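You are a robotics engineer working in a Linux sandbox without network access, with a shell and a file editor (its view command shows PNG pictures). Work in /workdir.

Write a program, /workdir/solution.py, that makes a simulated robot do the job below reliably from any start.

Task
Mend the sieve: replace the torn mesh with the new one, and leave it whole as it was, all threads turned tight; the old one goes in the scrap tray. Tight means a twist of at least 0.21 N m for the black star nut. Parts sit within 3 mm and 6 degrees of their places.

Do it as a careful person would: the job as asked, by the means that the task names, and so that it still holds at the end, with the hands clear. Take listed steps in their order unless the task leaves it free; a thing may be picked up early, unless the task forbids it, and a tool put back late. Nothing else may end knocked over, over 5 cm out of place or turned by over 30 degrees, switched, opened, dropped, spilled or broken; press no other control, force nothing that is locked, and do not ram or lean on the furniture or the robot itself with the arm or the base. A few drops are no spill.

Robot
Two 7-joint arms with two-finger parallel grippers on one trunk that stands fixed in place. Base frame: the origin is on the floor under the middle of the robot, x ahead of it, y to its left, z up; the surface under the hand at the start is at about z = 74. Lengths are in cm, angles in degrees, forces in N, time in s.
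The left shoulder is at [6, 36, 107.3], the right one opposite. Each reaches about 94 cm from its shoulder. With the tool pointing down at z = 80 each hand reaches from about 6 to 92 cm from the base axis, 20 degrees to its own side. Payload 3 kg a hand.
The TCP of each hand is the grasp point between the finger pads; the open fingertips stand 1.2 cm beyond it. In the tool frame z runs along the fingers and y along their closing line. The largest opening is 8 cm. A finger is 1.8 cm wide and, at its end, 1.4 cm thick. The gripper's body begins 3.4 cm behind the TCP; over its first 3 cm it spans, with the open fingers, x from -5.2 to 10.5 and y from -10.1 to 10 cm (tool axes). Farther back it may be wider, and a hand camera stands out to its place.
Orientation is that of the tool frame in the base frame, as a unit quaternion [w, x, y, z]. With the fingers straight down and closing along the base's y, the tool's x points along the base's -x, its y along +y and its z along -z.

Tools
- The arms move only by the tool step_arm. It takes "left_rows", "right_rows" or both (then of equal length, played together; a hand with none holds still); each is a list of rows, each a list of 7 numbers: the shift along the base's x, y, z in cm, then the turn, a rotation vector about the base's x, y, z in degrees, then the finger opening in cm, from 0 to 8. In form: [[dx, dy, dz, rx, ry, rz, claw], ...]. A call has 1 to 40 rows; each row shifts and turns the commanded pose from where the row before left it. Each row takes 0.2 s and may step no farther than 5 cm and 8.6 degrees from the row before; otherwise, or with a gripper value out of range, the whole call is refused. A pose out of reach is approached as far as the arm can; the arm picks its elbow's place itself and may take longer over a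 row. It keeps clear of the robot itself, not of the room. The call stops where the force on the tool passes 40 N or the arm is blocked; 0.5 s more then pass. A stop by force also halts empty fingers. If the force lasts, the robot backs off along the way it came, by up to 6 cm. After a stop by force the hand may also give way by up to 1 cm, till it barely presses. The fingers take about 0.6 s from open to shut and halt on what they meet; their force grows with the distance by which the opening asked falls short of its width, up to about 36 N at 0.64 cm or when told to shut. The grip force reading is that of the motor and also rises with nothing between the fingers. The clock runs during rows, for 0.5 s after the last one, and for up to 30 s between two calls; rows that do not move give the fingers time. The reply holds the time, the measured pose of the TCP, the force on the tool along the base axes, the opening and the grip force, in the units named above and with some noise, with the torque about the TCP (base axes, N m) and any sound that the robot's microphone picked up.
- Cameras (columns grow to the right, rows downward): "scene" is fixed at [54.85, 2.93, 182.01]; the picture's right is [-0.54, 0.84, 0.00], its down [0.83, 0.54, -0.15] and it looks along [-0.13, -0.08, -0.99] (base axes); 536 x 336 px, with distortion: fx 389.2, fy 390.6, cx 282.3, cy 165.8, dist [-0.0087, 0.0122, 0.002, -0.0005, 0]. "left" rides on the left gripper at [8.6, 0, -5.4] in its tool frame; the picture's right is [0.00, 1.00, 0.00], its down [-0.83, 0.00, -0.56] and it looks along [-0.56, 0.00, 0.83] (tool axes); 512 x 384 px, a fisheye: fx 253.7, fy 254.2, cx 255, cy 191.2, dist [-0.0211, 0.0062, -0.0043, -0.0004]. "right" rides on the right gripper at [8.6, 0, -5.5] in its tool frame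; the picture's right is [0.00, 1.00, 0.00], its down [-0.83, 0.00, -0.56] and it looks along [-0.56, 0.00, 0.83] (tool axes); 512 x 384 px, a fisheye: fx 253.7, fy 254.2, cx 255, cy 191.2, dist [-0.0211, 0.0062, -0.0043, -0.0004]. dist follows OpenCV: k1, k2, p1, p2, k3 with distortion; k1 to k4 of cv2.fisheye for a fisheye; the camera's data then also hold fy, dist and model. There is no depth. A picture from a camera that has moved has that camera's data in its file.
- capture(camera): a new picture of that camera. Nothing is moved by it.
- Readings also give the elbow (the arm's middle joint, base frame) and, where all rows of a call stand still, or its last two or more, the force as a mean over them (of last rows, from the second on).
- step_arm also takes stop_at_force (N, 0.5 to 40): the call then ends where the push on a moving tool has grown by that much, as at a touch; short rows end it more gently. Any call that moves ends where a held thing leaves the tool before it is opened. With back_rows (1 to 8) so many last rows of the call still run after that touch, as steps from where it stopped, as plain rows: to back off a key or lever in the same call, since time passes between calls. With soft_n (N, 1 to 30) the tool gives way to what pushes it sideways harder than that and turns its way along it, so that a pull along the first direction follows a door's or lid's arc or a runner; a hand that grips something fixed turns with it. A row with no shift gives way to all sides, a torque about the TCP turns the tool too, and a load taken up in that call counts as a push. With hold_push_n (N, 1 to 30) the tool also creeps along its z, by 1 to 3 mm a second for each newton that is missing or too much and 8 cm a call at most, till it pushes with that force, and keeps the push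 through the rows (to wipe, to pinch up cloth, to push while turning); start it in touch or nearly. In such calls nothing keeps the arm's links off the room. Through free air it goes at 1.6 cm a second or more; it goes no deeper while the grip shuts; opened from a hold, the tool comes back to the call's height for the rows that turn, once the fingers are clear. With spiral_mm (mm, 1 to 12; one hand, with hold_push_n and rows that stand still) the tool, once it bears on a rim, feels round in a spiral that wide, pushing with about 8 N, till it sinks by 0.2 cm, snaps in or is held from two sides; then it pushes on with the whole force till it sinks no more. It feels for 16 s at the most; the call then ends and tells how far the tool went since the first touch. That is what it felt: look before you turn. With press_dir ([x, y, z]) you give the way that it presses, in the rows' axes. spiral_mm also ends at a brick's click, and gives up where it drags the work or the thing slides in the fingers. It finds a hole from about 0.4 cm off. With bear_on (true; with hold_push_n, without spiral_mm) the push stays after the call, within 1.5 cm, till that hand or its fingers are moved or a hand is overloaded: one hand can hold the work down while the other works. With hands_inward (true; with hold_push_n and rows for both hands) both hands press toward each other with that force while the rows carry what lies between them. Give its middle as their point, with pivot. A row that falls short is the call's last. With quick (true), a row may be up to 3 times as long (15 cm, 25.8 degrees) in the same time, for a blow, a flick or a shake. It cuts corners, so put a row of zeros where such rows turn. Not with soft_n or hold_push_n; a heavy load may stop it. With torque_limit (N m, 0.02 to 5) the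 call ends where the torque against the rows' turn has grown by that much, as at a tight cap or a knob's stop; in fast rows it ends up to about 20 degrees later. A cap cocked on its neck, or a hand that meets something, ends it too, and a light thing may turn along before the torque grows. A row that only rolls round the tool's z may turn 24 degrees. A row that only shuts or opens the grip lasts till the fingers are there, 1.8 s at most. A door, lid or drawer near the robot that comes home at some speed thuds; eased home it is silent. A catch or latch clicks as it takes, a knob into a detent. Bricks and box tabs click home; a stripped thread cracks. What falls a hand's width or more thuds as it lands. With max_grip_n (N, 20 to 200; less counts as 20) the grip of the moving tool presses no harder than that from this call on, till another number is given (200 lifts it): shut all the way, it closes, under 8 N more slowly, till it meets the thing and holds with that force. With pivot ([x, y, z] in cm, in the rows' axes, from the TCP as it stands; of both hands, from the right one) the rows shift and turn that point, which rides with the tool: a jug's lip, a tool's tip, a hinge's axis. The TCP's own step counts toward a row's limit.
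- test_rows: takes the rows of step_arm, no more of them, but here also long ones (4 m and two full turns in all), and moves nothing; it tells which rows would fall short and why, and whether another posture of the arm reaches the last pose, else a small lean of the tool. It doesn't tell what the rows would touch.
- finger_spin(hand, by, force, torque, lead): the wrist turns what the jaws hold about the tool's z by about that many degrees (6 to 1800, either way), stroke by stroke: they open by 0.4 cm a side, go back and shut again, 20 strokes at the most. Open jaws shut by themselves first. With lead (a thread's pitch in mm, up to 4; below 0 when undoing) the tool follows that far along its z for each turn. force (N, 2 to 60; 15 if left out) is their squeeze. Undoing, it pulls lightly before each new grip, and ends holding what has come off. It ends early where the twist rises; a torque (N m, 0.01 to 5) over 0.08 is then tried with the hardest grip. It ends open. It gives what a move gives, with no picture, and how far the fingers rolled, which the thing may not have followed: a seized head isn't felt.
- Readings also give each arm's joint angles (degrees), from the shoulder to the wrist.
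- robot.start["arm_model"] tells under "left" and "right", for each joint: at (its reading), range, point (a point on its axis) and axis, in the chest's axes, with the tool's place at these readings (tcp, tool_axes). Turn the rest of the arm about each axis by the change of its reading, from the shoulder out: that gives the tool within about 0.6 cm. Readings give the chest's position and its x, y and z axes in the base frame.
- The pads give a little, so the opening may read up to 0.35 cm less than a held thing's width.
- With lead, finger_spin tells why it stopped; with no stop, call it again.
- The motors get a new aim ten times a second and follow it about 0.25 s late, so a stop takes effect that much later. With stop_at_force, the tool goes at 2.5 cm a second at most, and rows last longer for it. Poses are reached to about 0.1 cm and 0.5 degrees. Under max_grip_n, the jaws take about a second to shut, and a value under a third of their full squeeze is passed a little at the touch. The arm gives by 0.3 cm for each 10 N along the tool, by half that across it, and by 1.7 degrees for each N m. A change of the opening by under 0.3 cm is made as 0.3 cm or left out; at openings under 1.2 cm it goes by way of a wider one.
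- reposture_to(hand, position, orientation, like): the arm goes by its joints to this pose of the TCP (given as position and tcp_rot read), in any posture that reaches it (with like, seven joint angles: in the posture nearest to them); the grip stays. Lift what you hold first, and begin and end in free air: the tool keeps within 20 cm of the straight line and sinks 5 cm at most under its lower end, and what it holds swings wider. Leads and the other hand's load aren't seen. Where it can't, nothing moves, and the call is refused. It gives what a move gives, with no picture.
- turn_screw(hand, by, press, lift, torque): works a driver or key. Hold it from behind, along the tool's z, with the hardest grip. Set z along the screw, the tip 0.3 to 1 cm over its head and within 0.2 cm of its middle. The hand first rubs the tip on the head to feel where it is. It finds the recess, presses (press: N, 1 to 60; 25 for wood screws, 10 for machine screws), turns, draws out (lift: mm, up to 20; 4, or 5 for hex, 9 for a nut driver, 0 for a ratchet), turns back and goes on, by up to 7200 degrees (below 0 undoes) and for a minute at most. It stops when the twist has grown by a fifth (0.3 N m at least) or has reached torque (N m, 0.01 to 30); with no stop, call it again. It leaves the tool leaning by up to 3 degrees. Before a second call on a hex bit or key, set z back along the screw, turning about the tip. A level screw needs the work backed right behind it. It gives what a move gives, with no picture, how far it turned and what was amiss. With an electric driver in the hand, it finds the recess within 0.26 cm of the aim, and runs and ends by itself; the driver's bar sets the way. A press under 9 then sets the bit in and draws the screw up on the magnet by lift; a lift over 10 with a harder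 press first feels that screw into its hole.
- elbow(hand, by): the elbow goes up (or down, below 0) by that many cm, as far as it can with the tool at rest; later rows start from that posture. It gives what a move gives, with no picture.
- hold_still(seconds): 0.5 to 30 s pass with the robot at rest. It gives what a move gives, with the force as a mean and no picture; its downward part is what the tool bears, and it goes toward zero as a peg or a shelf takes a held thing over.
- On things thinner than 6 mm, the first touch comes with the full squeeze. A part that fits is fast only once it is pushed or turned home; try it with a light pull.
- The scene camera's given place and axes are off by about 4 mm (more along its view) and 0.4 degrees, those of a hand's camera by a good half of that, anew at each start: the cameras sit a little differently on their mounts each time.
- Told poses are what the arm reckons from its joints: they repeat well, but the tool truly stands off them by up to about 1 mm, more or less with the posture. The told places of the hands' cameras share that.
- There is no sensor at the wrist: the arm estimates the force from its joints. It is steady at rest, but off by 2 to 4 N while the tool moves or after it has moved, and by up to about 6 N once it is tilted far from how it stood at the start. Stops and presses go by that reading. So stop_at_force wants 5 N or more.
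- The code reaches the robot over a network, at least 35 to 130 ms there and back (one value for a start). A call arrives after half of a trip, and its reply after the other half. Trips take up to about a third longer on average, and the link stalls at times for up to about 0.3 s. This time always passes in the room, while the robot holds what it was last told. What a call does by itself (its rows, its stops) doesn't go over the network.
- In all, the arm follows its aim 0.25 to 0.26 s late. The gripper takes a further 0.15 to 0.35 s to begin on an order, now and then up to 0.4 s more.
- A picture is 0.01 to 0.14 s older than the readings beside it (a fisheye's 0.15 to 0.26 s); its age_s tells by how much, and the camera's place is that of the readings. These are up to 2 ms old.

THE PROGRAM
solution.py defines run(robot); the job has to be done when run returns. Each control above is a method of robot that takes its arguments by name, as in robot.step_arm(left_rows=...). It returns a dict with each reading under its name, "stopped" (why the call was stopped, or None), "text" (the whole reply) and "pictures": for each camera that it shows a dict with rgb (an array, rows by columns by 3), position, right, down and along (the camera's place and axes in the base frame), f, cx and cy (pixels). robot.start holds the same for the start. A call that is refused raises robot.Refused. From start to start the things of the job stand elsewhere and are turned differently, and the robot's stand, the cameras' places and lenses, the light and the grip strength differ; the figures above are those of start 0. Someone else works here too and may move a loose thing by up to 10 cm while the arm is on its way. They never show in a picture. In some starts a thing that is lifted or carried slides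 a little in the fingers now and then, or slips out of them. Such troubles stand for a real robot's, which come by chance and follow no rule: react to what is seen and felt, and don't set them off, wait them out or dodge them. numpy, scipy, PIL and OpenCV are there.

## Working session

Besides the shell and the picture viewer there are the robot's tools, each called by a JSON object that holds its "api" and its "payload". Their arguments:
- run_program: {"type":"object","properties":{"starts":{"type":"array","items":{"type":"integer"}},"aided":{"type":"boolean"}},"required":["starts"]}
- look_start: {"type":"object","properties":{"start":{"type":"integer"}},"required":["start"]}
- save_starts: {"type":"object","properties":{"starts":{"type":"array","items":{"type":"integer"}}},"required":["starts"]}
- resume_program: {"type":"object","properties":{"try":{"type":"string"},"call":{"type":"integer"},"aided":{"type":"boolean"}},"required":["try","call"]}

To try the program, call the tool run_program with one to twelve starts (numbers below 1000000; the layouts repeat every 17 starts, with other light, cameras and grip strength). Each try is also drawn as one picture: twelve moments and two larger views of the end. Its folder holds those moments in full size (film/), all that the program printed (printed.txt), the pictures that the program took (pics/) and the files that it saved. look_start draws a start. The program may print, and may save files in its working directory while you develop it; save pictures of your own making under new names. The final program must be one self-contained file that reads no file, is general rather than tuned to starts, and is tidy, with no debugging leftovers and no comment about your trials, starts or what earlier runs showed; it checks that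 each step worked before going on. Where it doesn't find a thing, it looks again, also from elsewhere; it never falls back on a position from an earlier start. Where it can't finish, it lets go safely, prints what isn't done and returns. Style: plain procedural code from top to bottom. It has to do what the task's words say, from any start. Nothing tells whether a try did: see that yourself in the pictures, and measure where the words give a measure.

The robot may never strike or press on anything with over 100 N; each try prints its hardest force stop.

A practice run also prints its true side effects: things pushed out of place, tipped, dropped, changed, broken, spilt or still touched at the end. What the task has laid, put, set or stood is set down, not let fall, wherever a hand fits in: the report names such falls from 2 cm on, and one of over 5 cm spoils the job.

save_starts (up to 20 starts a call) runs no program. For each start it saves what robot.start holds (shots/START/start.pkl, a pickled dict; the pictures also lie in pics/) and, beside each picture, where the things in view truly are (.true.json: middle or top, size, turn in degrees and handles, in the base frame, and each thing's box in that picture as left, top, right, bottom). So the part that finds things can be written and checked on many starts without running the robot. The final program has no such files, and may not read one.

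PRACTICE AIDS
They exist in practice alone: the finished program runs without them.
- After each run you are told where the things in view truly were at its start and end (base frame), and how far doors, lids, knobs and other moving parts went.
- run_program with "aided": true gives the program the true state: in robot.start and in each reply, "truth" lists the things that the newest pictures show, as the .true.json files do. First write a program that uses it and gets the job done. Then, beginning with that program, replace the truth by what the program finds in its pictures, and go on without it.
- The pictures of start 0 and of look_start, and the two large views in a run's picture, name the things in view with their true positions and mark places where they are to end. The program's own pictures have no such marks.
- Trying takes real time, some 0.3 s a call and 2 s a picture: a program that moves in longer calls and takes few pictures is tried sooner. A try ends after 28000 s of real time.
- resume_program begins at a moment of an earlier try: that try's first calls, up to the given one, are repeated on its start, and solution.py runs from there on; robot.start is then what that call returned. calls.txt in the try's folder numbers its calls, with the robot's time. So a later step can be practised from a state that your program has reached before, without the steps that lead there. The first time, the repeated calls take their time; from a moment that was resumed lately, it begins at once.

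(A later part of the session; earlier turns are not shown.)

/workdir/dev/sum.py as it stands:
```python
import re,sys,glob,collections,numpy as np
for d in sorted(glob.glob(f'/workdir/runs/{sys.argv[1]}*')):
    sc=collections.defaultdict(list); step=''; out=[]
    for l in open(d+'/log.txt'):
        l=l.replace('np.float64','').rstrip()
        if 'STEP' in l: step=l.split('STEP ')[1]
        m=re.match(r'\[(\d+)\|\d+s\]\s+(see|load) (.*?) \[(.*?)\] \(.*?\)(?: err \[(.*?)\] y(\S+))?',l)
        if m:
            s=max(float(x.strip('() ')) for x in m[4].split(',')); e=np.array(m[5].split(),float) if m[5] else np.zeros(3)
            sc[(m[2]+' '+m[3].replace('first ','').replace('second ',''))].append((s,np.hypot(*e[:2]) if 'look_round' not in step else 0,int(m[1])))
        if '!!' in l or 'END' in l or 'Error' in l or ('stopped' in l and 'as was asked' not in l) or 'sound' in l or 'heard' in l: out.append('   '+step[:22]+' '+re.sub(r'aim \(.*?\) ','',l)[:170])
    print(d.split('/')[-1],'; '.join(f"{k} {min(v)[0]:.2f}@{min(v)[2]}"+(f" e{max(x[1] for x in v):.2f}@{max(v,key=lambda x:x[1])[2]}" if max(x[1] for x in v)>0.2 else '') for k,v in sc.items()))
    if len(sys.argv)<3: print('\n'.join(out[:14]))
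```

{"api": "run_program", "payload": {"starts": [1038,1013,1033,1030,1046,1015,1047,1028]}}

```text
start 1038: the program ran to its end; ended at 886 s after 636 calls; force stops 0; side effects: none; picture: runs/047_start1038/film.png
truly, at the start (base frame, cm): sieve base frame middle [58.6, 12.6, 78.6], turned -112.0 degrees; new mesh middle [64.6, 47.1, 76.4], turned -148.0 degrees; sieve clamp frame middle [58.6, 12.6, 78.9], turned -112.0 degrees; green sieve handle middle [62.9, 23.5, 81.3], turned 68.0 degrees; green sieve handle middle [54.2, 1.7, 81.3], turned -112.0 degrees; black star nut middle [62.3, 22.0, 82.1], turned -112.0 degrees; black star nut middle [54.8, 3.2, 82.1], turned -112.0 degrees; torn mesh middle [58.6, 12.6, 77.5], turned -112.0 degrees; scrap tray top [54.0, -16.6, 74.4], turned -100.0 degrees; scrap tray middle [54.0, -16.6, 75.7], turned -100.0 degrees; mesh board middle [57.7, 46.4, 75.1], turned -103.0 degrees
truly, at the end (base frame, cm): sieve base frame middle [59.0, 12.5, 78.6], turned -121.0 degrees; new mesh middle [59.0, 12.5, 77.5], turned -121.0 degrees; sieve clamp frame middle [59.0, 12.5, 78.9], turned -122.0 degrees; green sieve handle middle [65.1, 22.5, 81.3], turned 57.0 degrees; green sieve handle middle [52.7, 2.5, 81.3], turned -124.0 degrees; black star nut middle [64.2, 21.1, 82.1], turned 118.0 degrees; black star nut middle [53.7, 3.9, 82.1], turned 137.0 degrees; torn mesh middle [54.0, -16.7, 75.9], turned -100.0 degrees; scrap tray top [54.0, -16.6, 74.4], turned -100.0 degrees
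[633] The sieve is mended.

start 1013: the program ran to its end; ended at 986 s after 713 calls; force stops 0; side effects: none; picture: runs/047_start1013/film.png
truly, at the start (base frame, cm): sieve base frame middle [47.6, 14.4, 78.6], turned -85.0 degrees; new mesh middle [54.4, 41.6, 76.4], turned 115.0 degrees; sieve clamp frame middle [47.6, 14.4, 78.9], turned -85.0 degrees; green sieve handle middle [46.6, 26.1, 81.3], turned 95.0 degrees; green sieve handle middle [48.6, 2.8, 81.3], turned -85.0 degrees; black star nut middle [46.8, 24.5, 82.1], turned -85.0 degrees; black star nut middle [48.4, 4.4, 82.1], turned -85.0 degrees; torn mesh middle [47.6, 14.4, 77.5], turned -85.0 degrees; scrap tray top [48.3, -15.6, 74.4], turned -113.0 degrees; scrap tray middle [48.3, -15.6, 75.7], turned -113.0 degrees; mesh board middle [52.4, 50.5, 75.1], turned -83.0 degrees
truly, at the end (base frame, cm): sieve base frame middle [47.9, 14.6, 78.6], turned -94.0 degrees; new mesh middle [47.9, 14.7, 77.5], turned 87.0 degrees; sieve clamp frame middle [47.8, 14.7, 78.9], turned -94.0 degrees; green sieve handle middle [48.6, 26.4, 81.3], turned 86.0 degrees; green sieve handle middle [47.1, 3.0, 81.3], turned -94.0 degrees; black star nut middle [48.5, 24.7, 82.1], turned 143.0 degrees; black star nut middle [47.2, 4.6, 82.1], turned 169.0 degrees; torn mesh middle [48.1, -15.7, 75.9], turned -113.0 degrees; scrap tray top [48.3, -15.6, 74.4], turned -113.0 degrees
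[710] The sieve is mended.

start 1033: the program ran to its end; ended at 905 s after 641 calls; force stops 0; side effects: none; picture: runs/047_start1033/film.png
truly, at the start (base frame, cm): sieve base frame middle [68.4, 10.5, 78.6], turned -133.0 degrees; new mesh middle [68.6, 38.3, 76.4], turned -3.0 degrees; sieve clamp frame middle [68.4, 10.5, 78.9], turned -133.0 degrees; green sieve handle middle [76.3, 19.1, 81.3], turned 47.0 degrees; green sieve handle middle [60.4, 1.9, 81.3], turned -133.0 degrees; black star nut middle [75.2, 17.9, 82.1], turned -133.0 degrees; black star nut middle [61.5, 3.1, 82.1], turned -133.0 degrees; torn mesh middle [68.4, 10.5, 77.5], turned -133.0 degrees; scrap tray top [62.6, -19.6, 74.4], turned -98.0 degrees; scrap tray middle [62.6, -19.6, 75.7], turned -98.0 degrees; mesh board middle [70.9, 45.6, 75.1], turned -110.0 degrees
truly, at the end (base frame, cm): sieve base frame middle [68.2, 10.4, 78.6], turned -142.0 degrees; new mesh middle [68.2, 10.4, 77.5], turned 38.0 degrees; sieve clamp frame middle [68.2, 10.5, 78.9], turned -142.0 degrees; green sieve handle middle [77.5, 17.7, 81.3], turned 36.0 degrees; green sieve handle middle [58.9, 3.3, 81.3], turned -143.0 degrees; black star nut middle [76.2, 16.6, 82.1], turned 116.0 degrees; black star nut middle [60.3, 4.2, 82.1], turned 116.0 degrees; torn mesh middle [62.5, -19.7, 75.9], turned -98.0 degrees; scrap tray top [62.6, -19.6, 74.4], turned -98.0 degrees
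[638] The sieve is mended.

start 1030: the program ran to its end; ended at 1097 s after 756 calls; force stops 1, the hardest at 40 N; side effects: none; picture: runs/047_start1030/film.png
truly, at the start (base frame, cm): sieve base frame middle [47.6, 14.4, 78.6], turned -85.0 degrees; new mesh middle [54.4, 41.6, 76.4], turned 115.0 degrees; sieve clamp frame middle [47.6, 14.4, 78.9], turned -85.0 degrees; green sieve handle middle [46.6, 26.1, 81.3], turned 95.0 degrees; green sieve handle middle [48.6, 2.8, 81.3], turned -85.0 degrees; black star nut middle [46.8, 24.5, 82.1], turned -85.0 degrees; black star nut middle [48.4, 4.4, 82.1], turned -85.0 degrees; torn mesh middle [47.6, 14.4, 77.5], turned -85.0 degrees; scrap tray top [48.3, -15.6, 74.4], turned -113.0 degrees; mesh board middle [52.4, 50.5, 75.1], turned -83.0 degrees; scrap tray middle [48.3, -15.6, 75.7], turned -113.0 degrees
truly, at the end (base frame, cm): sieve base frame middle [47.4, 14.8, 78.6], turned -99.0 degrees; new mesh middle [47.4, 14.8, 77.5], turned 81.0 degrees; sieve clamp frame middle [47.5, 14.8, 78.9], turned -99.0 degrees; green sieve handle middle [49.3, 26.4, 81.3], turned 80.0 degrees; green sieve handle middle [45.7, 3.2, 81.3], turned -100.0 degrees; black star nut middle [49.0, 24.8, 82.1], turned 131.0 degrees; black star nut middle [45.9, 4.8, 82.1], turned 140.0 degrees; torn mesh middle [48.1, -15.7, 75.9], turned -113.0 degrees; scrap tray top [48.3, -15.6, 74.4], turned -113.0 degrees
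[326] Trying again: the first handle is not where it was
[353] Trying again: the first handle needed another grip
[556] Trying again: stopped in row 1 (left hand): the force on the tool passed its limit at 40 N (the readings are from after the stop); the commanded pose is now the measured one
[753] The sieve is mended.

start 1046: the program ran to its end; ended at 945 s after 644 calls; force stops 0; side effects: none; picture: runs/047_start1046/film.png
truly, at the start (base frame, cm): sieve base frame middle [62.6, 11.6, 78.6], turned -73.0 degrees; new mesh middle [59.7, 47.4, 76.4], turned -62.0 degrees; sieve clamp frame middle [62.6, 11.6, 78.9], turned -73.0 degrees; green sieve handle middle [59.1, 22.8, 81.3], turned 107.0 degrees; green sieve handle middle [66.1, 0.4, 81.3], turned -73.0 degrees; black star nut middle [59.6, 21.2, 82.1], turned -73.0 degrees; black star nut middle [65.6, 1.9, 82.1], turned -73.0 degrees; torn mesh middle [62.6, 11.6, 77.5], turned -73.0 degrees; scrap tray top [53.8, -20.6, 74.4], turned -99.0 degrees; scrap tray middle [53.8, -20.6, 75.7], turned -99.0 degrees; mesh board middle [60.2, 44.8, 75.1], turned -93.0 degrees
truly, at the end (base frame, cm): sieve base frame middle [62.4, 11.8, 78.6], turned -80.0 degrees; new mesh middle [62.4, 11.7, 77.5], turned -80.0 degrees; sieve clamp frame middle [62.4, 11.8, 78.9], turned -80.0 degrees; green sieve handle middle [60.4, 23.4, 81.3], turned 99.0 degrees; green sieve handle middle [64.4, 0.3, 81.3], turned -81.0 degrees; black star nut middle [60.6, 21.8, 82.1], turned 179.0 degrees; black star nut middle [64.1, 1.9, 82.1], turned -107.0 degrees; torn mesh middle [53.7, -20.8, 75.9], turned -99.0 degrees; scrap tray top [53.8, -20.6, 74.4], turned -99.0 degrees
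[641] The sieve is mended.

start 1015: the program ran to its end; ended at 1001 s after 694 calls; force stops 0; side effects: none; picture: runs/047_start1015/film.png
truly, at the start (base frame, cm): sieve base frame middle [54.9, 13.3, 78.6], turned -75.0 degrees; new mesh middle [55.6, 44.1, 76.4], turned -67.0 degrees; sieve clamp frame middle [54.9, 13.3, 78.9], turned -75.0 degrees; green sieve handle middle [52.0, 24.6, 81.3], turned 105.0 degrees; green sieve handle middle [57.9, 1.9, 81.3], turned -75.0 degrees; black star nut middle [52.4, 23.0, 82.1], turned -75.0 degrees; black star nut middle [57.5, 3.5, 82.1], turned -75.0 degrees; torn mesh middle [54.9, 13.3, 77.5], turned -75.0 degrees; scrap tray top [60.9, -20.0, 74.4], turned -86.0 degrees; scrap tray middle [60.9, -20.0, 75.7], turned -86.0 degrees; mesh board middle [59.7, 48.4, 75.1], turned -87.0 degrees
truly, at the end (base frame, cm): sieve base frame middle [54.8, 13.2, 78.6], turned -83.0 degrees; new mesh middle [54.8, 13.1, 77.5], turned -83.0 degrees; sieve clamp frame middle [54.7, 13.1, 78.9], turned -83.0 degrees; green sieve handle middle [53.4, 24.9, 81.3], turned 95.0 degrees; green sieve handle middle [56.2, 1.6, 81.3], turned -83.0 degrees; black star nut middle [53.5, 23.2, 82.1], turned 174.0 degrees; black star nut middle [56.0, 3.2, 82.1], turned -178.0 degrees; torn mesh middle [60.8, -19.9, 75.9], turned -85.0 degrees; scrap tray top [60.9, -20.0, 74.4], turned -86.0 degrees
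[691] The sieve is mended.

start 1047: the program ran to its end; ended at 997 s after 709 calls; force stops 0; side effects: none; picture: runs/047_start1047/film.png
truly, at the start (base frame, cm): sieve base frame middle [47.6, 14.4, 78.6], turned -85.0 degrees; new mesh middle [54.4, 41.6, 76.4], turned 115.0 degrees; sieve clamp frame middle [47.6, 14.4, 78.9], turned -85.0 degrees; green sieve handle middle [46.6, 26.1, 81.3], turned 95.0 degrees; green sieve handle middle [48.6, 2.8, 81.3], turned -85.0 degrees; black star nut middle [46.8, 24.5, 82.1], turned -85.0 degrees; black star nut middle [48.4, 4.4, 82.1], turned -85.0 degrees; torn mesh middle [47.6, 14.4, 77.5], turned -85.0 degrees; scrap tray top [48.3, -15.6, 74.4], turned -113.0 degrees; scrap tray middle [48.3, -15.6, 75.7], turned -113.0 degrees; mesh board middle [52.4, 50.5, 75.1], turned -83.0 degrees
truly, at the end (base frame, cm): sieve base frame middle [48.2, 14.4, 78.6], turned -96.0 degrees; new mesh middle [48.2, 14.3, 77.5], turned 84.0 degrees; sieve clamp frame middle [48.2, 14.3, 78.9], turned -96.0 degrees; green sieve handle middle [49.4, 26.0, 81.3], turned 83.0 degrees; green sieve handle middle [47.1, 2.7, 81.3], turned -95.0 degrees; black star nut middle [49.3, 24.4, 82.1], turned 152.0 degrees; black star nut middle [47.2, 4.3, 82.1], turned 149.0 degrees; torn mesh middle [48.4, -15.5, 75.9], turned -113.0 degrees; scrap tray top [48.3, -15.6, 74.4], turned -113.0 degrees
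[706] The sieve is mended.

start 1028: the program ran to its end; ended at 904 s after 634 calls; force stops 1, the hardest at 40 N; side effects: none; picture: runs/047_start1028/film.png
truly, at the start (base frame, cm): sieve base frame middle [66.5, 13.2, 78.6], turned -110.0 degrees; new mesh middle [65.7, 48.9, 76.4], turned 173.0 degrees; sieve clamp frame middle [66.5, 13.2, 78.9], turned -110.0 degrees; green sieve handle middle [70.5, 24.2, 81.3], turned 70.0 degrees; green sieve handle middle [62.5, 2.2, 81.3], turned -110.0 degrees; black star nut middle [70.0, 22.7, 82.1], turned -110.0 degrees; black star nut middle [63.0, 3.7, 82.1], turned -110.0 degrees; torn mesh middle [66.5, 13.2, 77.5], turned -110.0 degrees; scrap tray top [65.0, -17.8, 74.4], turned -90.0 degrees; scrap tray middle [65.0, -17.8, 75.7], turned -90.0 degrees; mesh board middle [60.5, 46.6, 75.1], turned -93.0 degrees
truly, at the end (base frame, cm): sieve base frame middle [66.7, 13.3, 78.6], turned -122.0 degrees; new mesh middle [66.6, 13.2, 77.5], turned 58.0 degrees; sieve clamp frame middle [66.6, 13.3, 78.9], turned -122.0 degrees; green sieve handle middle [72.8, 23.2, 81.3], turned 57.0 degrees; green sieve handle middle [60.5, 3.3, 81.3], turned -123.0 degrees; black star nut middle [72.0, 21.8, 82.1], turned 130.0 degrees; black star nut middle [61.3, 4.7, 82.1], turned 142.0 degrees; torn mesh middle [64.9, -17.8, 75.9], turned -90.0 degrees; scrap tray top [65.0, -17.8, 74.4], turned -90.0 degrees
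[631] The sieve is mended.
```

```bash
cd /workdir && python dev/sum.py 047; grep -n "40 N" runs/047_start1028/log.txt | cut -c1-400; ls runs | tail -20
```

```text
047_start1013 see base frame 0.63@533; see nut 0.41@41; load nut 0.65@531; see handle 0.79@332; load handle 0.80@336; see clamp frame 0.79@710; load clamp frame 0.88@298; see torn mesh 0.73@239; load torn mesh 0.78@245; see scrap tray 0.95@248; see new mesh 0.73@261; load new mesh 0.71@268
   inspect [710|981s] !! The sieve is mended.
   inspect [713|986s] END {'first nut': 2192, 'second nut': 2226, 'new mesh': 0, 'clamp frame': 0, 'first handle': 0, 'second handle': 0} [-0.03  0.14  0.05  0.03  0.08  0.07]
047_start1015 see base frame 0.61@634; see nut 0.50@41; load nut 0.56@518; see handle 0.79@691; load handle 0.77@324; see clamp frame 0.79@688; load clamp frame 0.90@228; see torn mesh 0.74@240; load torn mesh 0.76@246; see scrap tray 0.99@249; see new mesh 0.72@260; load new mesh 0.68@269
   inspect [691|995s] !! The sieve is mended.
   inspect [694|1001s] END {'first nut': 2204, 'second nut': 2218, 'new mesh': 0, 'clamp frame': 0, 'first handle': 0, 'second handle': 0} [ 0.03  0.07 -0.3   0.02 -0.04 -0.04]
047_start1028 see base frame 0.60@446; see nut 0.56@36; load nut 0.75@158; see handle 0.72@631; load handle 0.80@302; see clamp frame 0.76@631; load clamp frame 0.91@280; see torn mesh 0.79@223; load torn mesh 0.80@229; see scrap tray 0.98@232; see new mesh 0.72@248; load new mesh 0.72@263
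   take_off second nut [160|299s]   step l n3 [47.94, -10.95, 75.65] F[0.6, 0.0, 0.4] w2.9 j3 -19.8 {'stop_at_force': 7} stopped in row 3 (left hand): the force on the tool passed its limit at 
   inspect [631|898s] !! The sieve is mended.
   inspect [634|904s] END {'first nut': 2206, 'second nut': 2211, 'new mesh': 0, 'clamp frame': 0, 'first handle': 0, 'second handle': 0} [ 0.12 -0.31 -0.48  0.19 -0.03 -0.07]
047_start1030 see base frame 0.64@572; see nut 0.46@36; load nut 0.60@592; see handle 0.04@326; load handle 0.84@228; see clamp frame 0.80@753; load clamp frame 0.88@310; see torn mesh 0.75@255; load torn mesh 0.78@261; see scrap tray 0.99@265; see new mesh 0.76@278; load new mesh 0.69@293
   put_on first handle [326|513s] !! Trying again: the first handle is not where it was
   put_on first handle [353|583s] !! Trying again: the first handle needed another grip
   tighten first nut [556|837s]   step l n1 [46.75, 24.6, 82.96] F[0.6, -1.9, -0.4] w2.72 j3 36.1  stopped in row 1 (left hand): the force on the tool passed its limit at 40 N (the readings a
   tighten first nut [556|837s] !! Trying again: stopped in row 1 (left hand): the force on the tool passed its limit at 40 N (the readings are from after the stop); the commanded pose is now
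   inspect [753|1092s] !! The sieve is mended.
   inspect [756|1097s] END {'first nut': 2231, 'second nut': 2211, 'new mesh': 0, 'clamp frame': 0, 'first handle': 0, 'second handle': 0} [ 0.    0.26  0.26 -0.1   0.05  0.06]
047_start1033 see base frame 0.63@574; see nut 0.61@105; load nut 0.59@498; see handle 0.78@635; load handle 0.74@332; see clamp frame 0.84@207; load clamp frame 0.84@291; see torn mesh 0.76@229; load torn mesh 0.80@235; see scrap tray 0.99@238; see new mesh 0.73@249; load new mesh 0.69@263
   inspect [638|899s] !! The sieve is mended.
   inspect [641|905s] END {'first nut': 2217, 'second nut': 2205, 'new mesh': 0, 'clamp frame': 0, 'first handle': 0, 'second handle': 0} [-0.1   0.1  -0.22 -0.03  0.03  0.04]
047_start1038 see base frame 0.63@576; see nut 0.60@522; load nut 0.73@353; see handle 0.77@633; load handle 0.79@332; see clamp frame 0.77@633; load clamp frame 0.89@281; see torn mesh 0.79@229; load torn mesh 0.80@233; see scrap tray 0.98@236; see new mesh 0.71@249; load new mesh 0.73@261
   inspect [633|880s] !! The sieve is mended.
   inspect [636|886s] END {'first nut': 2199, 'second nut': 2211, 'new mesh': 0, 'clamp frame': 0, 'first handle': 0, 'second handle': 0} [ 0.02 -0.02 -0.16 -0.17  0.18  0.11]
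047_start1046 see base frame 0.60@551; see nut 0.55@41; load nut 0.79@482; see handle 0.76@638; load handle 0.76@317; see clamp frame 0.78@641; load clamp frame 0.90@277; see torn mesh 0.77@220; load torn mesh 0.76@226; see scrap tray 0.98@229; see new mesh 0.73@242; load new mesh 0.71@257
   inspect [641|938s] !! The sieve is mended.
   inspect [644|944s] END {'first nut': 2200, 'second nut': 2222, 'new mesh': 0, 'clamp frame': 0, 'first handle': 0, 'second handle': 0} [ 0.21 -0.33 -0.23  0.09 -0.06 -0.08]
047_start1047 see base frame 0.59@631; see nut 0.39@36; load nut 0.65@531; see handle 0.72@703; load handle 0.82@348; see clamp frame 0.76@706; load clamp frame 0.85@313; see torn mesh 0.68@250; load torn mesh 0.76@261; see scrap tray 0.98@259; see new mesh 0.74@272; load new mesh 0.66@288
   inspect [706|991s] !! The sieve is mended.
   inspect [709|997s] END {'first nut': 2205, 'second nut': 2215, 'new mesh': 0, 'clamp frame': 0, 'first handle': 0, 'second handle': 0} [0.01 0.07 0.14 0.02 0.1  0.07]
195:[160|299s]   step l n3 [47.94, -10.95, 75.65] aim (48.00 -10.96 75.45 y-74.4 t0.2) F[0.6, 0.0, 0.4] w2.9 j3 -19.8 {'stop_at_force': 7} stopped in row 3 (left hand): the force on the tool passed its limit at 40 N (the readings are from after the 
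044_start1038
044_start1039
044_start1042
044_start1043
044_start1044
044_start1046
044_start1047
044_start1049
044_start1050
044_start1051
045_start1038
046_start1038
047_start1013
047_start1015
047_start1028
047_start1030
047_start1033
047_start1038
047_start1046
047_start1047
```

```bash
cd /workdir && cat mk.sh && wc -l dev/src/*.py && cat dev/src/f_job.py
```

```text
#!/bin/sh
cd /workdir
if [ "$1" = final ]; then cat dev/src/[a-y]_*.py > solution.py; else cat dev/src/[a-z]_*.py $1 > solution.py; fi
python -m py_compile solution.py && wc -l solution.py
  275 dev/src/a_model.py
  223 dev/src/b_vision.py
  218 dev/src/c_arms.py
  310 dev/src/d_world.py
  198 dev/src/e_plan.py
  472 dev/src/f_job.py
   68 dev/src/z_debug.py
 1764 total
# ---------------------------------------------------------------- handling parts

def attempt(step, *arguments):
    """Runs a step, and after a mishap gets clear, finds what is missing and runs it again."""
    for link['mishaps'] in range(14):
        try:
            for name in sorted(lost):
                find(name)
                note_if_seated(name)
            return step(*arguments)
        except (Mishap, link['robot'].Refused) as mishap:
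            print('Trying again:', mishap)
            get_clear()
    raise GiveUp('a step failed again and again')


def get_clear():
    for side, arm in arms.items():
        try:
            arm['aim'] = arm['at']
            if not load_of(side) and arm['opening'] == 0:
                play(side, finger_rows(side, min(8.0, reading(side, 'gripper_width') + 0.8)))
            rise(side)
        except (Mishap, link['robot'].Refused) as mishap:
            print('While getting clear:', mishap)


def seated(name):
    """Whether a part sits where it belongs on the sieve. A nut may ride high, and a handle lean, till it is tight."""
    T, seat, period = where(name), seat_of(name), SHAPES[KIND[name]]['period']
    high, askew = T[2, 3] - seat[2, 3], wrap((yaw_of(T) - yaw_of(seat)) * 360 / period) * period / 360
    if apart(T, seat) > 0.6:
        return False
    if KIND[name] == 'nut':
        return -RIDE - 0.3 < high < 0.35 and tilt_of(T) < 7
    if name in HANDLES and name not in map(UNDER.get, tight):
        return -0.3 < high < 0.6 and abs(askew) < 5 and tilt_of(T) < 12
    return abs(high) < 0.3 and abs(askew) < 5 and tilt_of(T) < 3


def note_if_seated(name):
    if name in SEATS and seated(name):
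        hand_over(name, BASE)
        if name == 'clamp frame':
            things[name] = SEATS[name]


def see_closely(side, name, shift):
    """Corrects the pose of a thing under the hand, and that of the sieve if the thing is on it."""
    view = look(side)
    if carrier[name] == BASE:
        must_see(view, BASE, shift)
        must_see(view, name, 0.12, 0.12, 2.5 if name in HANDLES else 0.7)
    else:
        must_see(view, name, shift, shift * 0.7, shift * 3)


def pick_up(name, side, grip):
    least, most = GRIPS[KIND[name]][2]
    ready(side)
    travel(side, raised(where(name) @ grip, 7), opening_for(name, grip))
    see_closely(side, name, 0.6)
    move(side, grip_pose(side, name, grip) @ pose(z=2.4))
    see_closely(side, name, 0.15)
    if lower(side, trimmed(side, grip_pose(side, name, grip))) > 0.3:
        raise Mishap(f'the fingers met something over the {name}')
    play(side, finger_rows(side, 0.0))
    if not least < reading(side, 'gripper_width') < most:
        raise Mishap(f'the fingers did not get hold of the {name}')
    leaning = name in HANDLES and carrier[name] == BASE
    hand_over(name, side)
    axis = things[name][:3, 2]
    things[name] = nudged(pose(), [0, 0, 0, *np.degrees(axis[1] * np.cross(Y, axis))]) @ things[name]   # pads square it
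    if leaning:
        move(side, trimmed(side, raised(seat_of(name), 0.5) @ inv(things[name])))
    rise(side)
    gripped = things[name]
    see_load(look(side), name)
    rise(side)
    if tilt_of(inv(gripped) @ things[name]) > 12:
        raise Mishap(f'the {name} has swung in the fingers')


def hand_for(side, name, T, grip):
    """The hand's pose with this grip on a part at T. A nut is round, so it is taken as the hand is turned."""
    if KIND[name] == 'nut':
        T = T @ pose(yaw=yaw_of(inv(T) @ arms[side]['aim'] @ inv(grip)))
    return T @ grip


def grip_pose(side, name, grip):
    """The hand's pose on a part: upright, unless it really leans."""
    T = hand_for(side, name, where(name), grip)
    return T if tilt_of(T) > 3 else pose(*T[:3, 3], yaw_of(T))


def let_go(side, name):
    hand_over(name, None)
    play(side, finger_rows(side, max(1.8, reading(side, 'gripper_width') + 0.7)))
    move(side, raised(arms[side]['aim'], 7), 2.5)


def get_hold(name):
    """Makes sure that a part is held by a hand that can bring it to where it ends. Returns the hand and the goal."""
    choice = plan(name, where(name), holds_now(name, GRIPS[KIND[name]][0]), goals_of(name))
    if not choice:
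        park(name)
        raise Mishap(f'the {name} needed another grip')
    side, grip, goal = choice
    if carrier[name] != side:
        pick_up(name, side, grip)
    return side, goal


def set_down(side, name, goal):
    """Sets a held thing down at goal, over which the hand stands, and sees where it has come to rest."""
    see_load(look(side), name)
    T = hand_for(side, name, goal, inv(things[name]))
    move(side, raised(T, 1.0), 2.5)
    if lower(side, raised(T, -0.15)) > 0.7 + 0.02 * tilt_of(T):
        table['votes'][np.linalg.norm(GRID[:, :2] - goal[:2, 3], axis=1) < 4] = -1
        raise Mishap(f'something lies under the {name}')
    let_go(side, name)
    if max(tilt_of(T), tilt_of(goal)) > 25:      # it may have settled some other way
        lost.add(name)
    else:
        must_see(look(side), name, 0.3, 0.12, 1.0 + 0.07 * tilt_of(T))


def park(name):
    side, grip, goal = free_place(name)
    if carrier[name] != side:
        pick_up(name, side, grip)
    travel(side, raised(goal, 5) @ grip)
    set_down(side, name, goal)


def take_off(name):
    """Takes a part off the sieve and sets it on the table. One that fell on the way may stay where it lies clear."""
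    if carrier[name] is not None or in_the_way(name):
        park(name)


def in_the_way(name):
    """Whether a part has not come to lie flat, or lies where the meshes are to be handled."""
    points = carry(where(name), SHAPES[KIND[name]]['rows'][:, :3])
    return tilt_of(where(name)) > 5 or any(
        within(carry(inv(where(other)), points)[:, :2], (-x, -y), (x, y)).any()
        for other, x, y in ((BASE, 16, 11), (TRAY, 12, 9.5), ('new mesh', 10, 9)))


def in_tray(name):
    T = inv(where(TRAY)) @ where(name)
    return carrier[name] is None and T[2, 3] < 1.0 and tilt_of(T) < 4 and abs(T[0, 3]) < 5 and abs(T[1, 3]) < 4


def scrap(name):
    if not in_tray(name):
        side, goal = get_hold(name)
        goal = inv(where(TRAY)) @ goal
        travel(side, raised(where(TRAY) @ goal, 9) @ inv(things[name]))
        must_see(look(side), TRAY, 1.0, 0.2, 0.2)
        move(side, raised(where(TRAY) @ goal, 4.2) @ inv(things[name]), 2.5)
        set_down(side, name, where(TRAY) @ goal)
    if not in_tray(name):
        raise Mishap(f'the {name} does not lie in the tray')


def put_on(name):
    """Puts a part in its place on the sieve and sees that it sits there."""
    turned[name] = 0
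    if carrier[name] == BASE:
        return
    side, goal = get_hold(name)
    insert(side, name, inv(where(BASE)) @ goal)
    let_go(side, name)
    if name in HANDLES:
        things[name] = things[name] @ LEANING
    view = look(side)
    must_see(view, name, 0.2, 0.3, 4 if name in HANDLES else 2)
    must_see(view, BASE, 0.2)
    note_if_seated(name)
    if carrier[name] != BASE:
        raise Mishap(f'the {name} does not sit right')


def look_past_frame(side, home, name):
    """A held frame hides all on its side of the hand, so the base frame is looked at from over its middle."""
    travel(side, pose(*where(BASE)[:2, 3], SAFE + 1, yaw_of(home)) @ pose(-3, math.copysign(2, things[name][1, 3])))
    view = look(side)
    see_load(view, name)
    must_see(view, BASE, 0.4)


def insert(side, name, seat):
    """Lines a held part up with its seat by the camera, leads it in and lowers it home."""
    kind, arm = KIND[name], arms[side]
    frame, corners = kind in ('clamp', 'mesh'), SHAPES[kind]['rows'][:, :3]

    def hand_pose(height):
        return hand_for(side, name, where(BASE) @ pose(z=height) @ seat, inv(things[name]))

    def straight_to(height):
        return raised(arm['aim'], hand_pose(height)[2, 3] - arm['aim'][2, 3])

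    for tries in range(4):
        if frame:
            look_past_frame(side, hand_pose(0), name)
        if frame or not tries:
            travel(side, hand_pose(ENTRY[kind] + 1.8))
        for height, shift in ((0.7, 0.4), (0.25, 0.1)):
            view = look(side)
            score = see_load(view, name)
            if not frame:
                must_see(view, BASE, shift)
            move(side, trimmed(side, hand_pose(ENTRY[kind] + height)))
        before, unloaded = things[name], reading(side, 'force')[2]
        inside = trimmed(side, hand_pose(ENTRY[kind] - 0.8))
        if frame and tries:
            move(side, raised(inside, 0.8))
            wiggle(side, 0.5, 0.12 + 0.05 * tries)
        blocked = lower(side, inside) > 0.35 or reading(side, 'force')[2] > unloaded + 6.5
        if blocked and not frame:
            play(side, finger_rows(side, 0.0) * 3, hold_push_n=8, spiral_mm=4)
            arm['aim'] = arm['at']
            blocked = arm['at'][2, 3] - inside[2, 3] > 0.35
        if not blocked and see_load(look(side), name) > score - 0.17:
            if (carry(things[name], corners) - carry(before, corners))[:, 2].max() < 0.35:
                break
        move(side, straight_to(ENTRY[kind] + 1.8), 1.5)
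    else:
        raise Mishap(f'the {name} does not go on')
    home = straight_to(-0.12)
    if lower(side, home) > 0.35:
        wiggle(side, 0.3, 0.15)
        if lower(side, home) > 0.6:
            raise Mishap(f'the {name} does not go home')


# ---------------------------------------------------------------- the nuts

def nut_hand(name):
    return 'left' if apart(shoulder('left'), where(name)) < REACH - 1.5 else 'right'


def open_angles(side, name, sense):
    """The wrist angles at which the open fingers clear the handle's bar, the longest stroke in this sense first."""
    angles = [-sense * angle for angle in range(140, -100, -5)]
    along = yaw_of(where(BASE))
    return [a for a in angles if abs(wrap(2 * (yaw_of(with_wrist(side, where(name), a)) - along))) < 84]


def grip_nut(side, name, angle):
    """Grips a nut on its stud with this wrist angle, after a fresh look from just over it."""
    arm = arms[side]

    def on_nut():
        return raised(with_wrist(side, where(name), angle), 1.55)

    over = apart(arm['aim'], where(name)) < 1
    if over:
        rows = finger_rows(side, 3.5)
        rows += rows_to(side, pose(*arm['aim'][:2, 3], on_nut()[2, 3] + 1.8, yaw_of(arm['aim'])))
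        rows += roll_rows(side, 0) * 2 + finger_rows(side, GRIPS['nut'][1])
        play(side, rows + roll_rows(side, angle - wrist(side, arm['aim'])))
    if not over or crooked(side):
        travel(side, raised(on_nut(), 7), GRIPS['nut'][1])
        see_closely(side, name, 0.6)
        move(side, raised(on_nut(), 1.8))
    see_closely(side, name, 0.25)
    if lower(side, pose(*(arm['aim'] - arm['at'])[:3, 3]) @ on_nut()) > 0.3:
        raise Mishap(f'the fingers met something beside the {name}')
    play(side, finger_rows(side, 0.0))
    least, most = GRIPS['nut'][2]
    if not least < reading(side, 'gripper_width') < most:
        raise Mishap(f'the fingers did not get hold of the {name}')


def turn_nut(side, name, angle, place, press=0.0):
    """Turns the gripped nut, counter-clockwise for an angle over 0, and follows it along its thread.

    Each stroke also draws the nut a little toward place, or the loose sieve would creep away.
    """
    back, start = np.clip(0.6 * (place - where(name))[:2, 3], -0.2, 0.2), wrist(side, arms[side]['at'])
    try:
        play(side, roll_rows(side, angle, (*back, angle / 360 * PITCH - press)))
    finally:
        angle = wrist(side, arms[side]['at']) - start
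        turned[name] += abs(angle)
        height = np.clip(things[name][2, 3] - SEATS[name][2, 3] + angle / 360 * PITCH, 0, RIDE)
        things[name] = pose(*things[name][:2, 3], SEATS[name][2, 3] + height, yaw_of(things[name]) + angle)


def unscrew(name):
    """Undoes a nut till it lifts without the sieve, and keeps hold of it."""
    if carrier[name] != BASE:
        return
    side = nut_hand(name)
    ready(side)
    tight.discard(name)
    things[UNDER[name]], place = SEATS[UNDER[name]] @ LEANING, where(name)
    for enough in (THREAD + 300, THREAD + 700, THREAD + 1500):
        while turned[name] < enough - 30:
            start = open_angles(side, name, 1)[0]
            grip_nut(side, name, start)
            turn_nut(side, name, min(enough - turned[name], 140 - start), place)
        grip_nut(side, name, min(open_angles(side, name, 1), key=abs))
        hand_over(name, side)
        before = where(BASE)
        move(side, raised(arms[side]['aim'], 0.9), 0.3)
        must_see(look(side), BASE, 0.2, 0.25, 1.5)
        if (where(BASE) @ SEATS[name])[2, 3] - (before @ SEATS[name])[2, 3] < 0.3:
            return rise(side)
        things[BASE] = before
        move(side, raised(arms[side]['aim'], -0.9), 0.3)
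        hand_over(name, BASE)
    raise GiveUp(f'the {name} does not come off')


def run_down(side, name):
    """Screws a nut down in long strokes till it is a little short of its seat."""
    place = where(name)
    for _ in range(25):
        start = open_angles(side, name, -1)[0]
        grip_nut(side, name, start)
        seen_height = things[name][2, 3] - SEATS[name][2, 3]
        left = max(THREAD - 150 - turned[name], (seen_height - 0.3) / PITCH * 360)
        if left < 10:
            return
        turn_nut(side, name, -min(left, 140 + start), place, 0.12 * (seen_height > RIDE - 0.2))
    raise GiveUp(f'the {name} does not take the thread')


def grip_flats(side, name):
    """Grips a nut where it is narrowest, as the fingers cannot slip there."""
    widths = {}
    for angle in open_angles(side, name, -1)[:12:3]:
        grip_nut(side, name, angle)
        widths[angle] = reading(side, 'gripper_width')
        if widths[angle] < 2.8:
            return
    if widths[angle] > min(widths.values()):
        grip_nut(side, name, min(widths, key=widths.get))


def twist_hard(side, name):
    """Turns the gripped nut in small steps under a push of 10 N. Returns what gave way in the end, if anything did."""
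    unloaded, pushes, yaws, widths = reading(side, 'force')[2], [], [], []
    move(side, raised(arms[side]['aim'], -0.3))
    while True:
        must_see(look(side), BASE, 0.5)
        pushes.append(reading(side, 'force')[2] - unloaded)
        yaws.append(yaw_of(where(BASE)))
        widths.append(reading(side, 'gripper_width'))
        if np.median(pushes[-3:]) > 5 and wrap(yaws[-4:][0] - yaws[-1]) > 3:
            return 'sieve'
        if widths[-1] > min(widths) + 0.11:
            return 'fingers'
        if wrist(side, arms[side]['aim']) < -140:
            return None
        turn_nut(side, name, -6, where(name), float(np.clip(0.015 * (10 - pushes[-1]), -0.1, 0.1)))


def tighten(name):
    """Turns a nut till the whole sieve begins to turn with it, or its lobes have twice forced the fingers apart.

    The wrist's own reading of a twist is too coarse, so the sieve's friction on the table serves as the gauge.
    With the sieve pressed down, it takes about 0.5 N m to turn it, and about as much to beat the full grip.
    """
    side, gave_way = nut_hand(name), []
    ready(side)
    try:
        run_down(side, name)
    finally:
        if BASE in lost:        # the nut may have come to its seat early and swung the sieve round
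            turned[name] = THREAD
    things[UNDER[name]] = SEATS[UNDER[name]]
    while 'sieve' not in gave_way and gave_way.count('fingers') < 2:
        if len(gave_way) == 8:
            raise GiveUp(f'the {name} does not get tight')
        grip_flats(side, name)
        gave_way.append(twist_hard(side, name))
        move(side, raised(arms[side]['aim'], 0.3))
    play(side, finger_rows(side, 3.4))
    rise(side)
    tight.add(name)


# ---------------------------------------------------------------- the job

def begin(robot):
    link.update(robot=robot, mishaps=0)
    for store in (arms, things, carrier, lost, table, turned, tight):
        store.clear()
    arms.update(left={}, right={})
    turned.update(dict.fromkeys(NUTS, 0))
    tight.update(NUTS)
    take_reply(robot.start)
    for side, arm in arms.items():
        view = make_view(robot.start['pictures'][side])
        mount = inv(arm['at']) @ view['T']
        arm.update({'told mount': mount}, mount=mount, cast=view['grey'], ready=False)
        arm.update(aim=arm['at'], opening=8.0, stuck=False, missed=[])
    for name in KIND:
        on_sieve = name in SEATS and name != 'new mesh'
        things[name], carrier[name] = (SEATS[name], BASE) if on_sieve else (pose(60, 10, TABLE), None)
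    lost.update((BASE, TRAY, 'new mesh'))
    views = [view_of(camera, robot.start['pictures'][camera]) for camera in ('left', 'right', 'scene')]
    for name in (BASE, TRAY, 'new mesh'):
        for view in views:
            T, score = search(view, name, pose(60, 15), 42)
            if score > GOOD + 0.1:
                things[name] = T
                lost.discard(name)
                break
    survey(views[:2])


def look_round():
    survey(calibrate('left'))
    table['kept'] = free_place('clamp frame')[2]


def inspect():
    """Looks the finished sieve over from both ends. Returns what is amiss."""
    for name in NUTS:
        side = nut_hand(name)
        travel(side, viewpoint(side, where(name), open_angles(side, name, -1)[0] * 0.5, SAFE + 2), 8.0)
        view = look(side)
        must_see(view, BASE, 0.6)
        for part in ('clamp frame', UNDER[name], name):
            must_see(view, part, 0.15, 0.15, 1.0)
    high = [name for name in NUTS if (inv(where(BASE) @ SEATS[name]) @ where(name))[2, 3] > 0.25]
    return [f'The {name} does not sit right.' for name in SEATS
            if name != 'torn mesh' and (name in high or not seated(name))]


def leave(side):
    """Sets down what the hand may still hold, and takes the hand away."""
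    for last_resort in (False, True):
        try:
            name = load_of(side)
            if name and last_resort:
                lower(side, raised(arms[side]['aim'], TABLE - where(name)[2, 3]))
                let_go(side, name)
            elif name:
                park(name)
            get_clear()
            return rest(side)
        except (Mishap, GiveUp, link['robot'].Refused) as mishap:
            print('While leaving:', mishap)


def run(robot):
    steps = [('look round', look_round)]
    for name in NUTS:
        steps += [(f'undo the {name}', unscrew, name), (f'put the {name} aside', take_off, name)]
    steps += [(f'take the {name} off', take_off, name) for name in (*HANDLES, 'clamp frame')]
    steps += [('put the torn mesh in the scrap tray', scrap, 'torn mesh')]
    steps += [(f'put the {name} on', put_on, name) for name in ('new mesh', 'clamp frame', *HANDLES)]
    for name in NUTS:
        steps += [(f'put the {name} on', put_on, name), (f'tighten the {name}', tighten, name)]
    begin(robot)
    try:
        while steps:
            attempt(*steps[0][1:])
            steps.pop(0)
        print(' '.join(attempt(inspect)) or 'The sieve is mended.')
    except GiveUp as reason:
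        print(f'Stopped, as {reason}. Not done:', '; '.join(step[0] for step in steps))
    for side in SIDE:
        leave(side)
```

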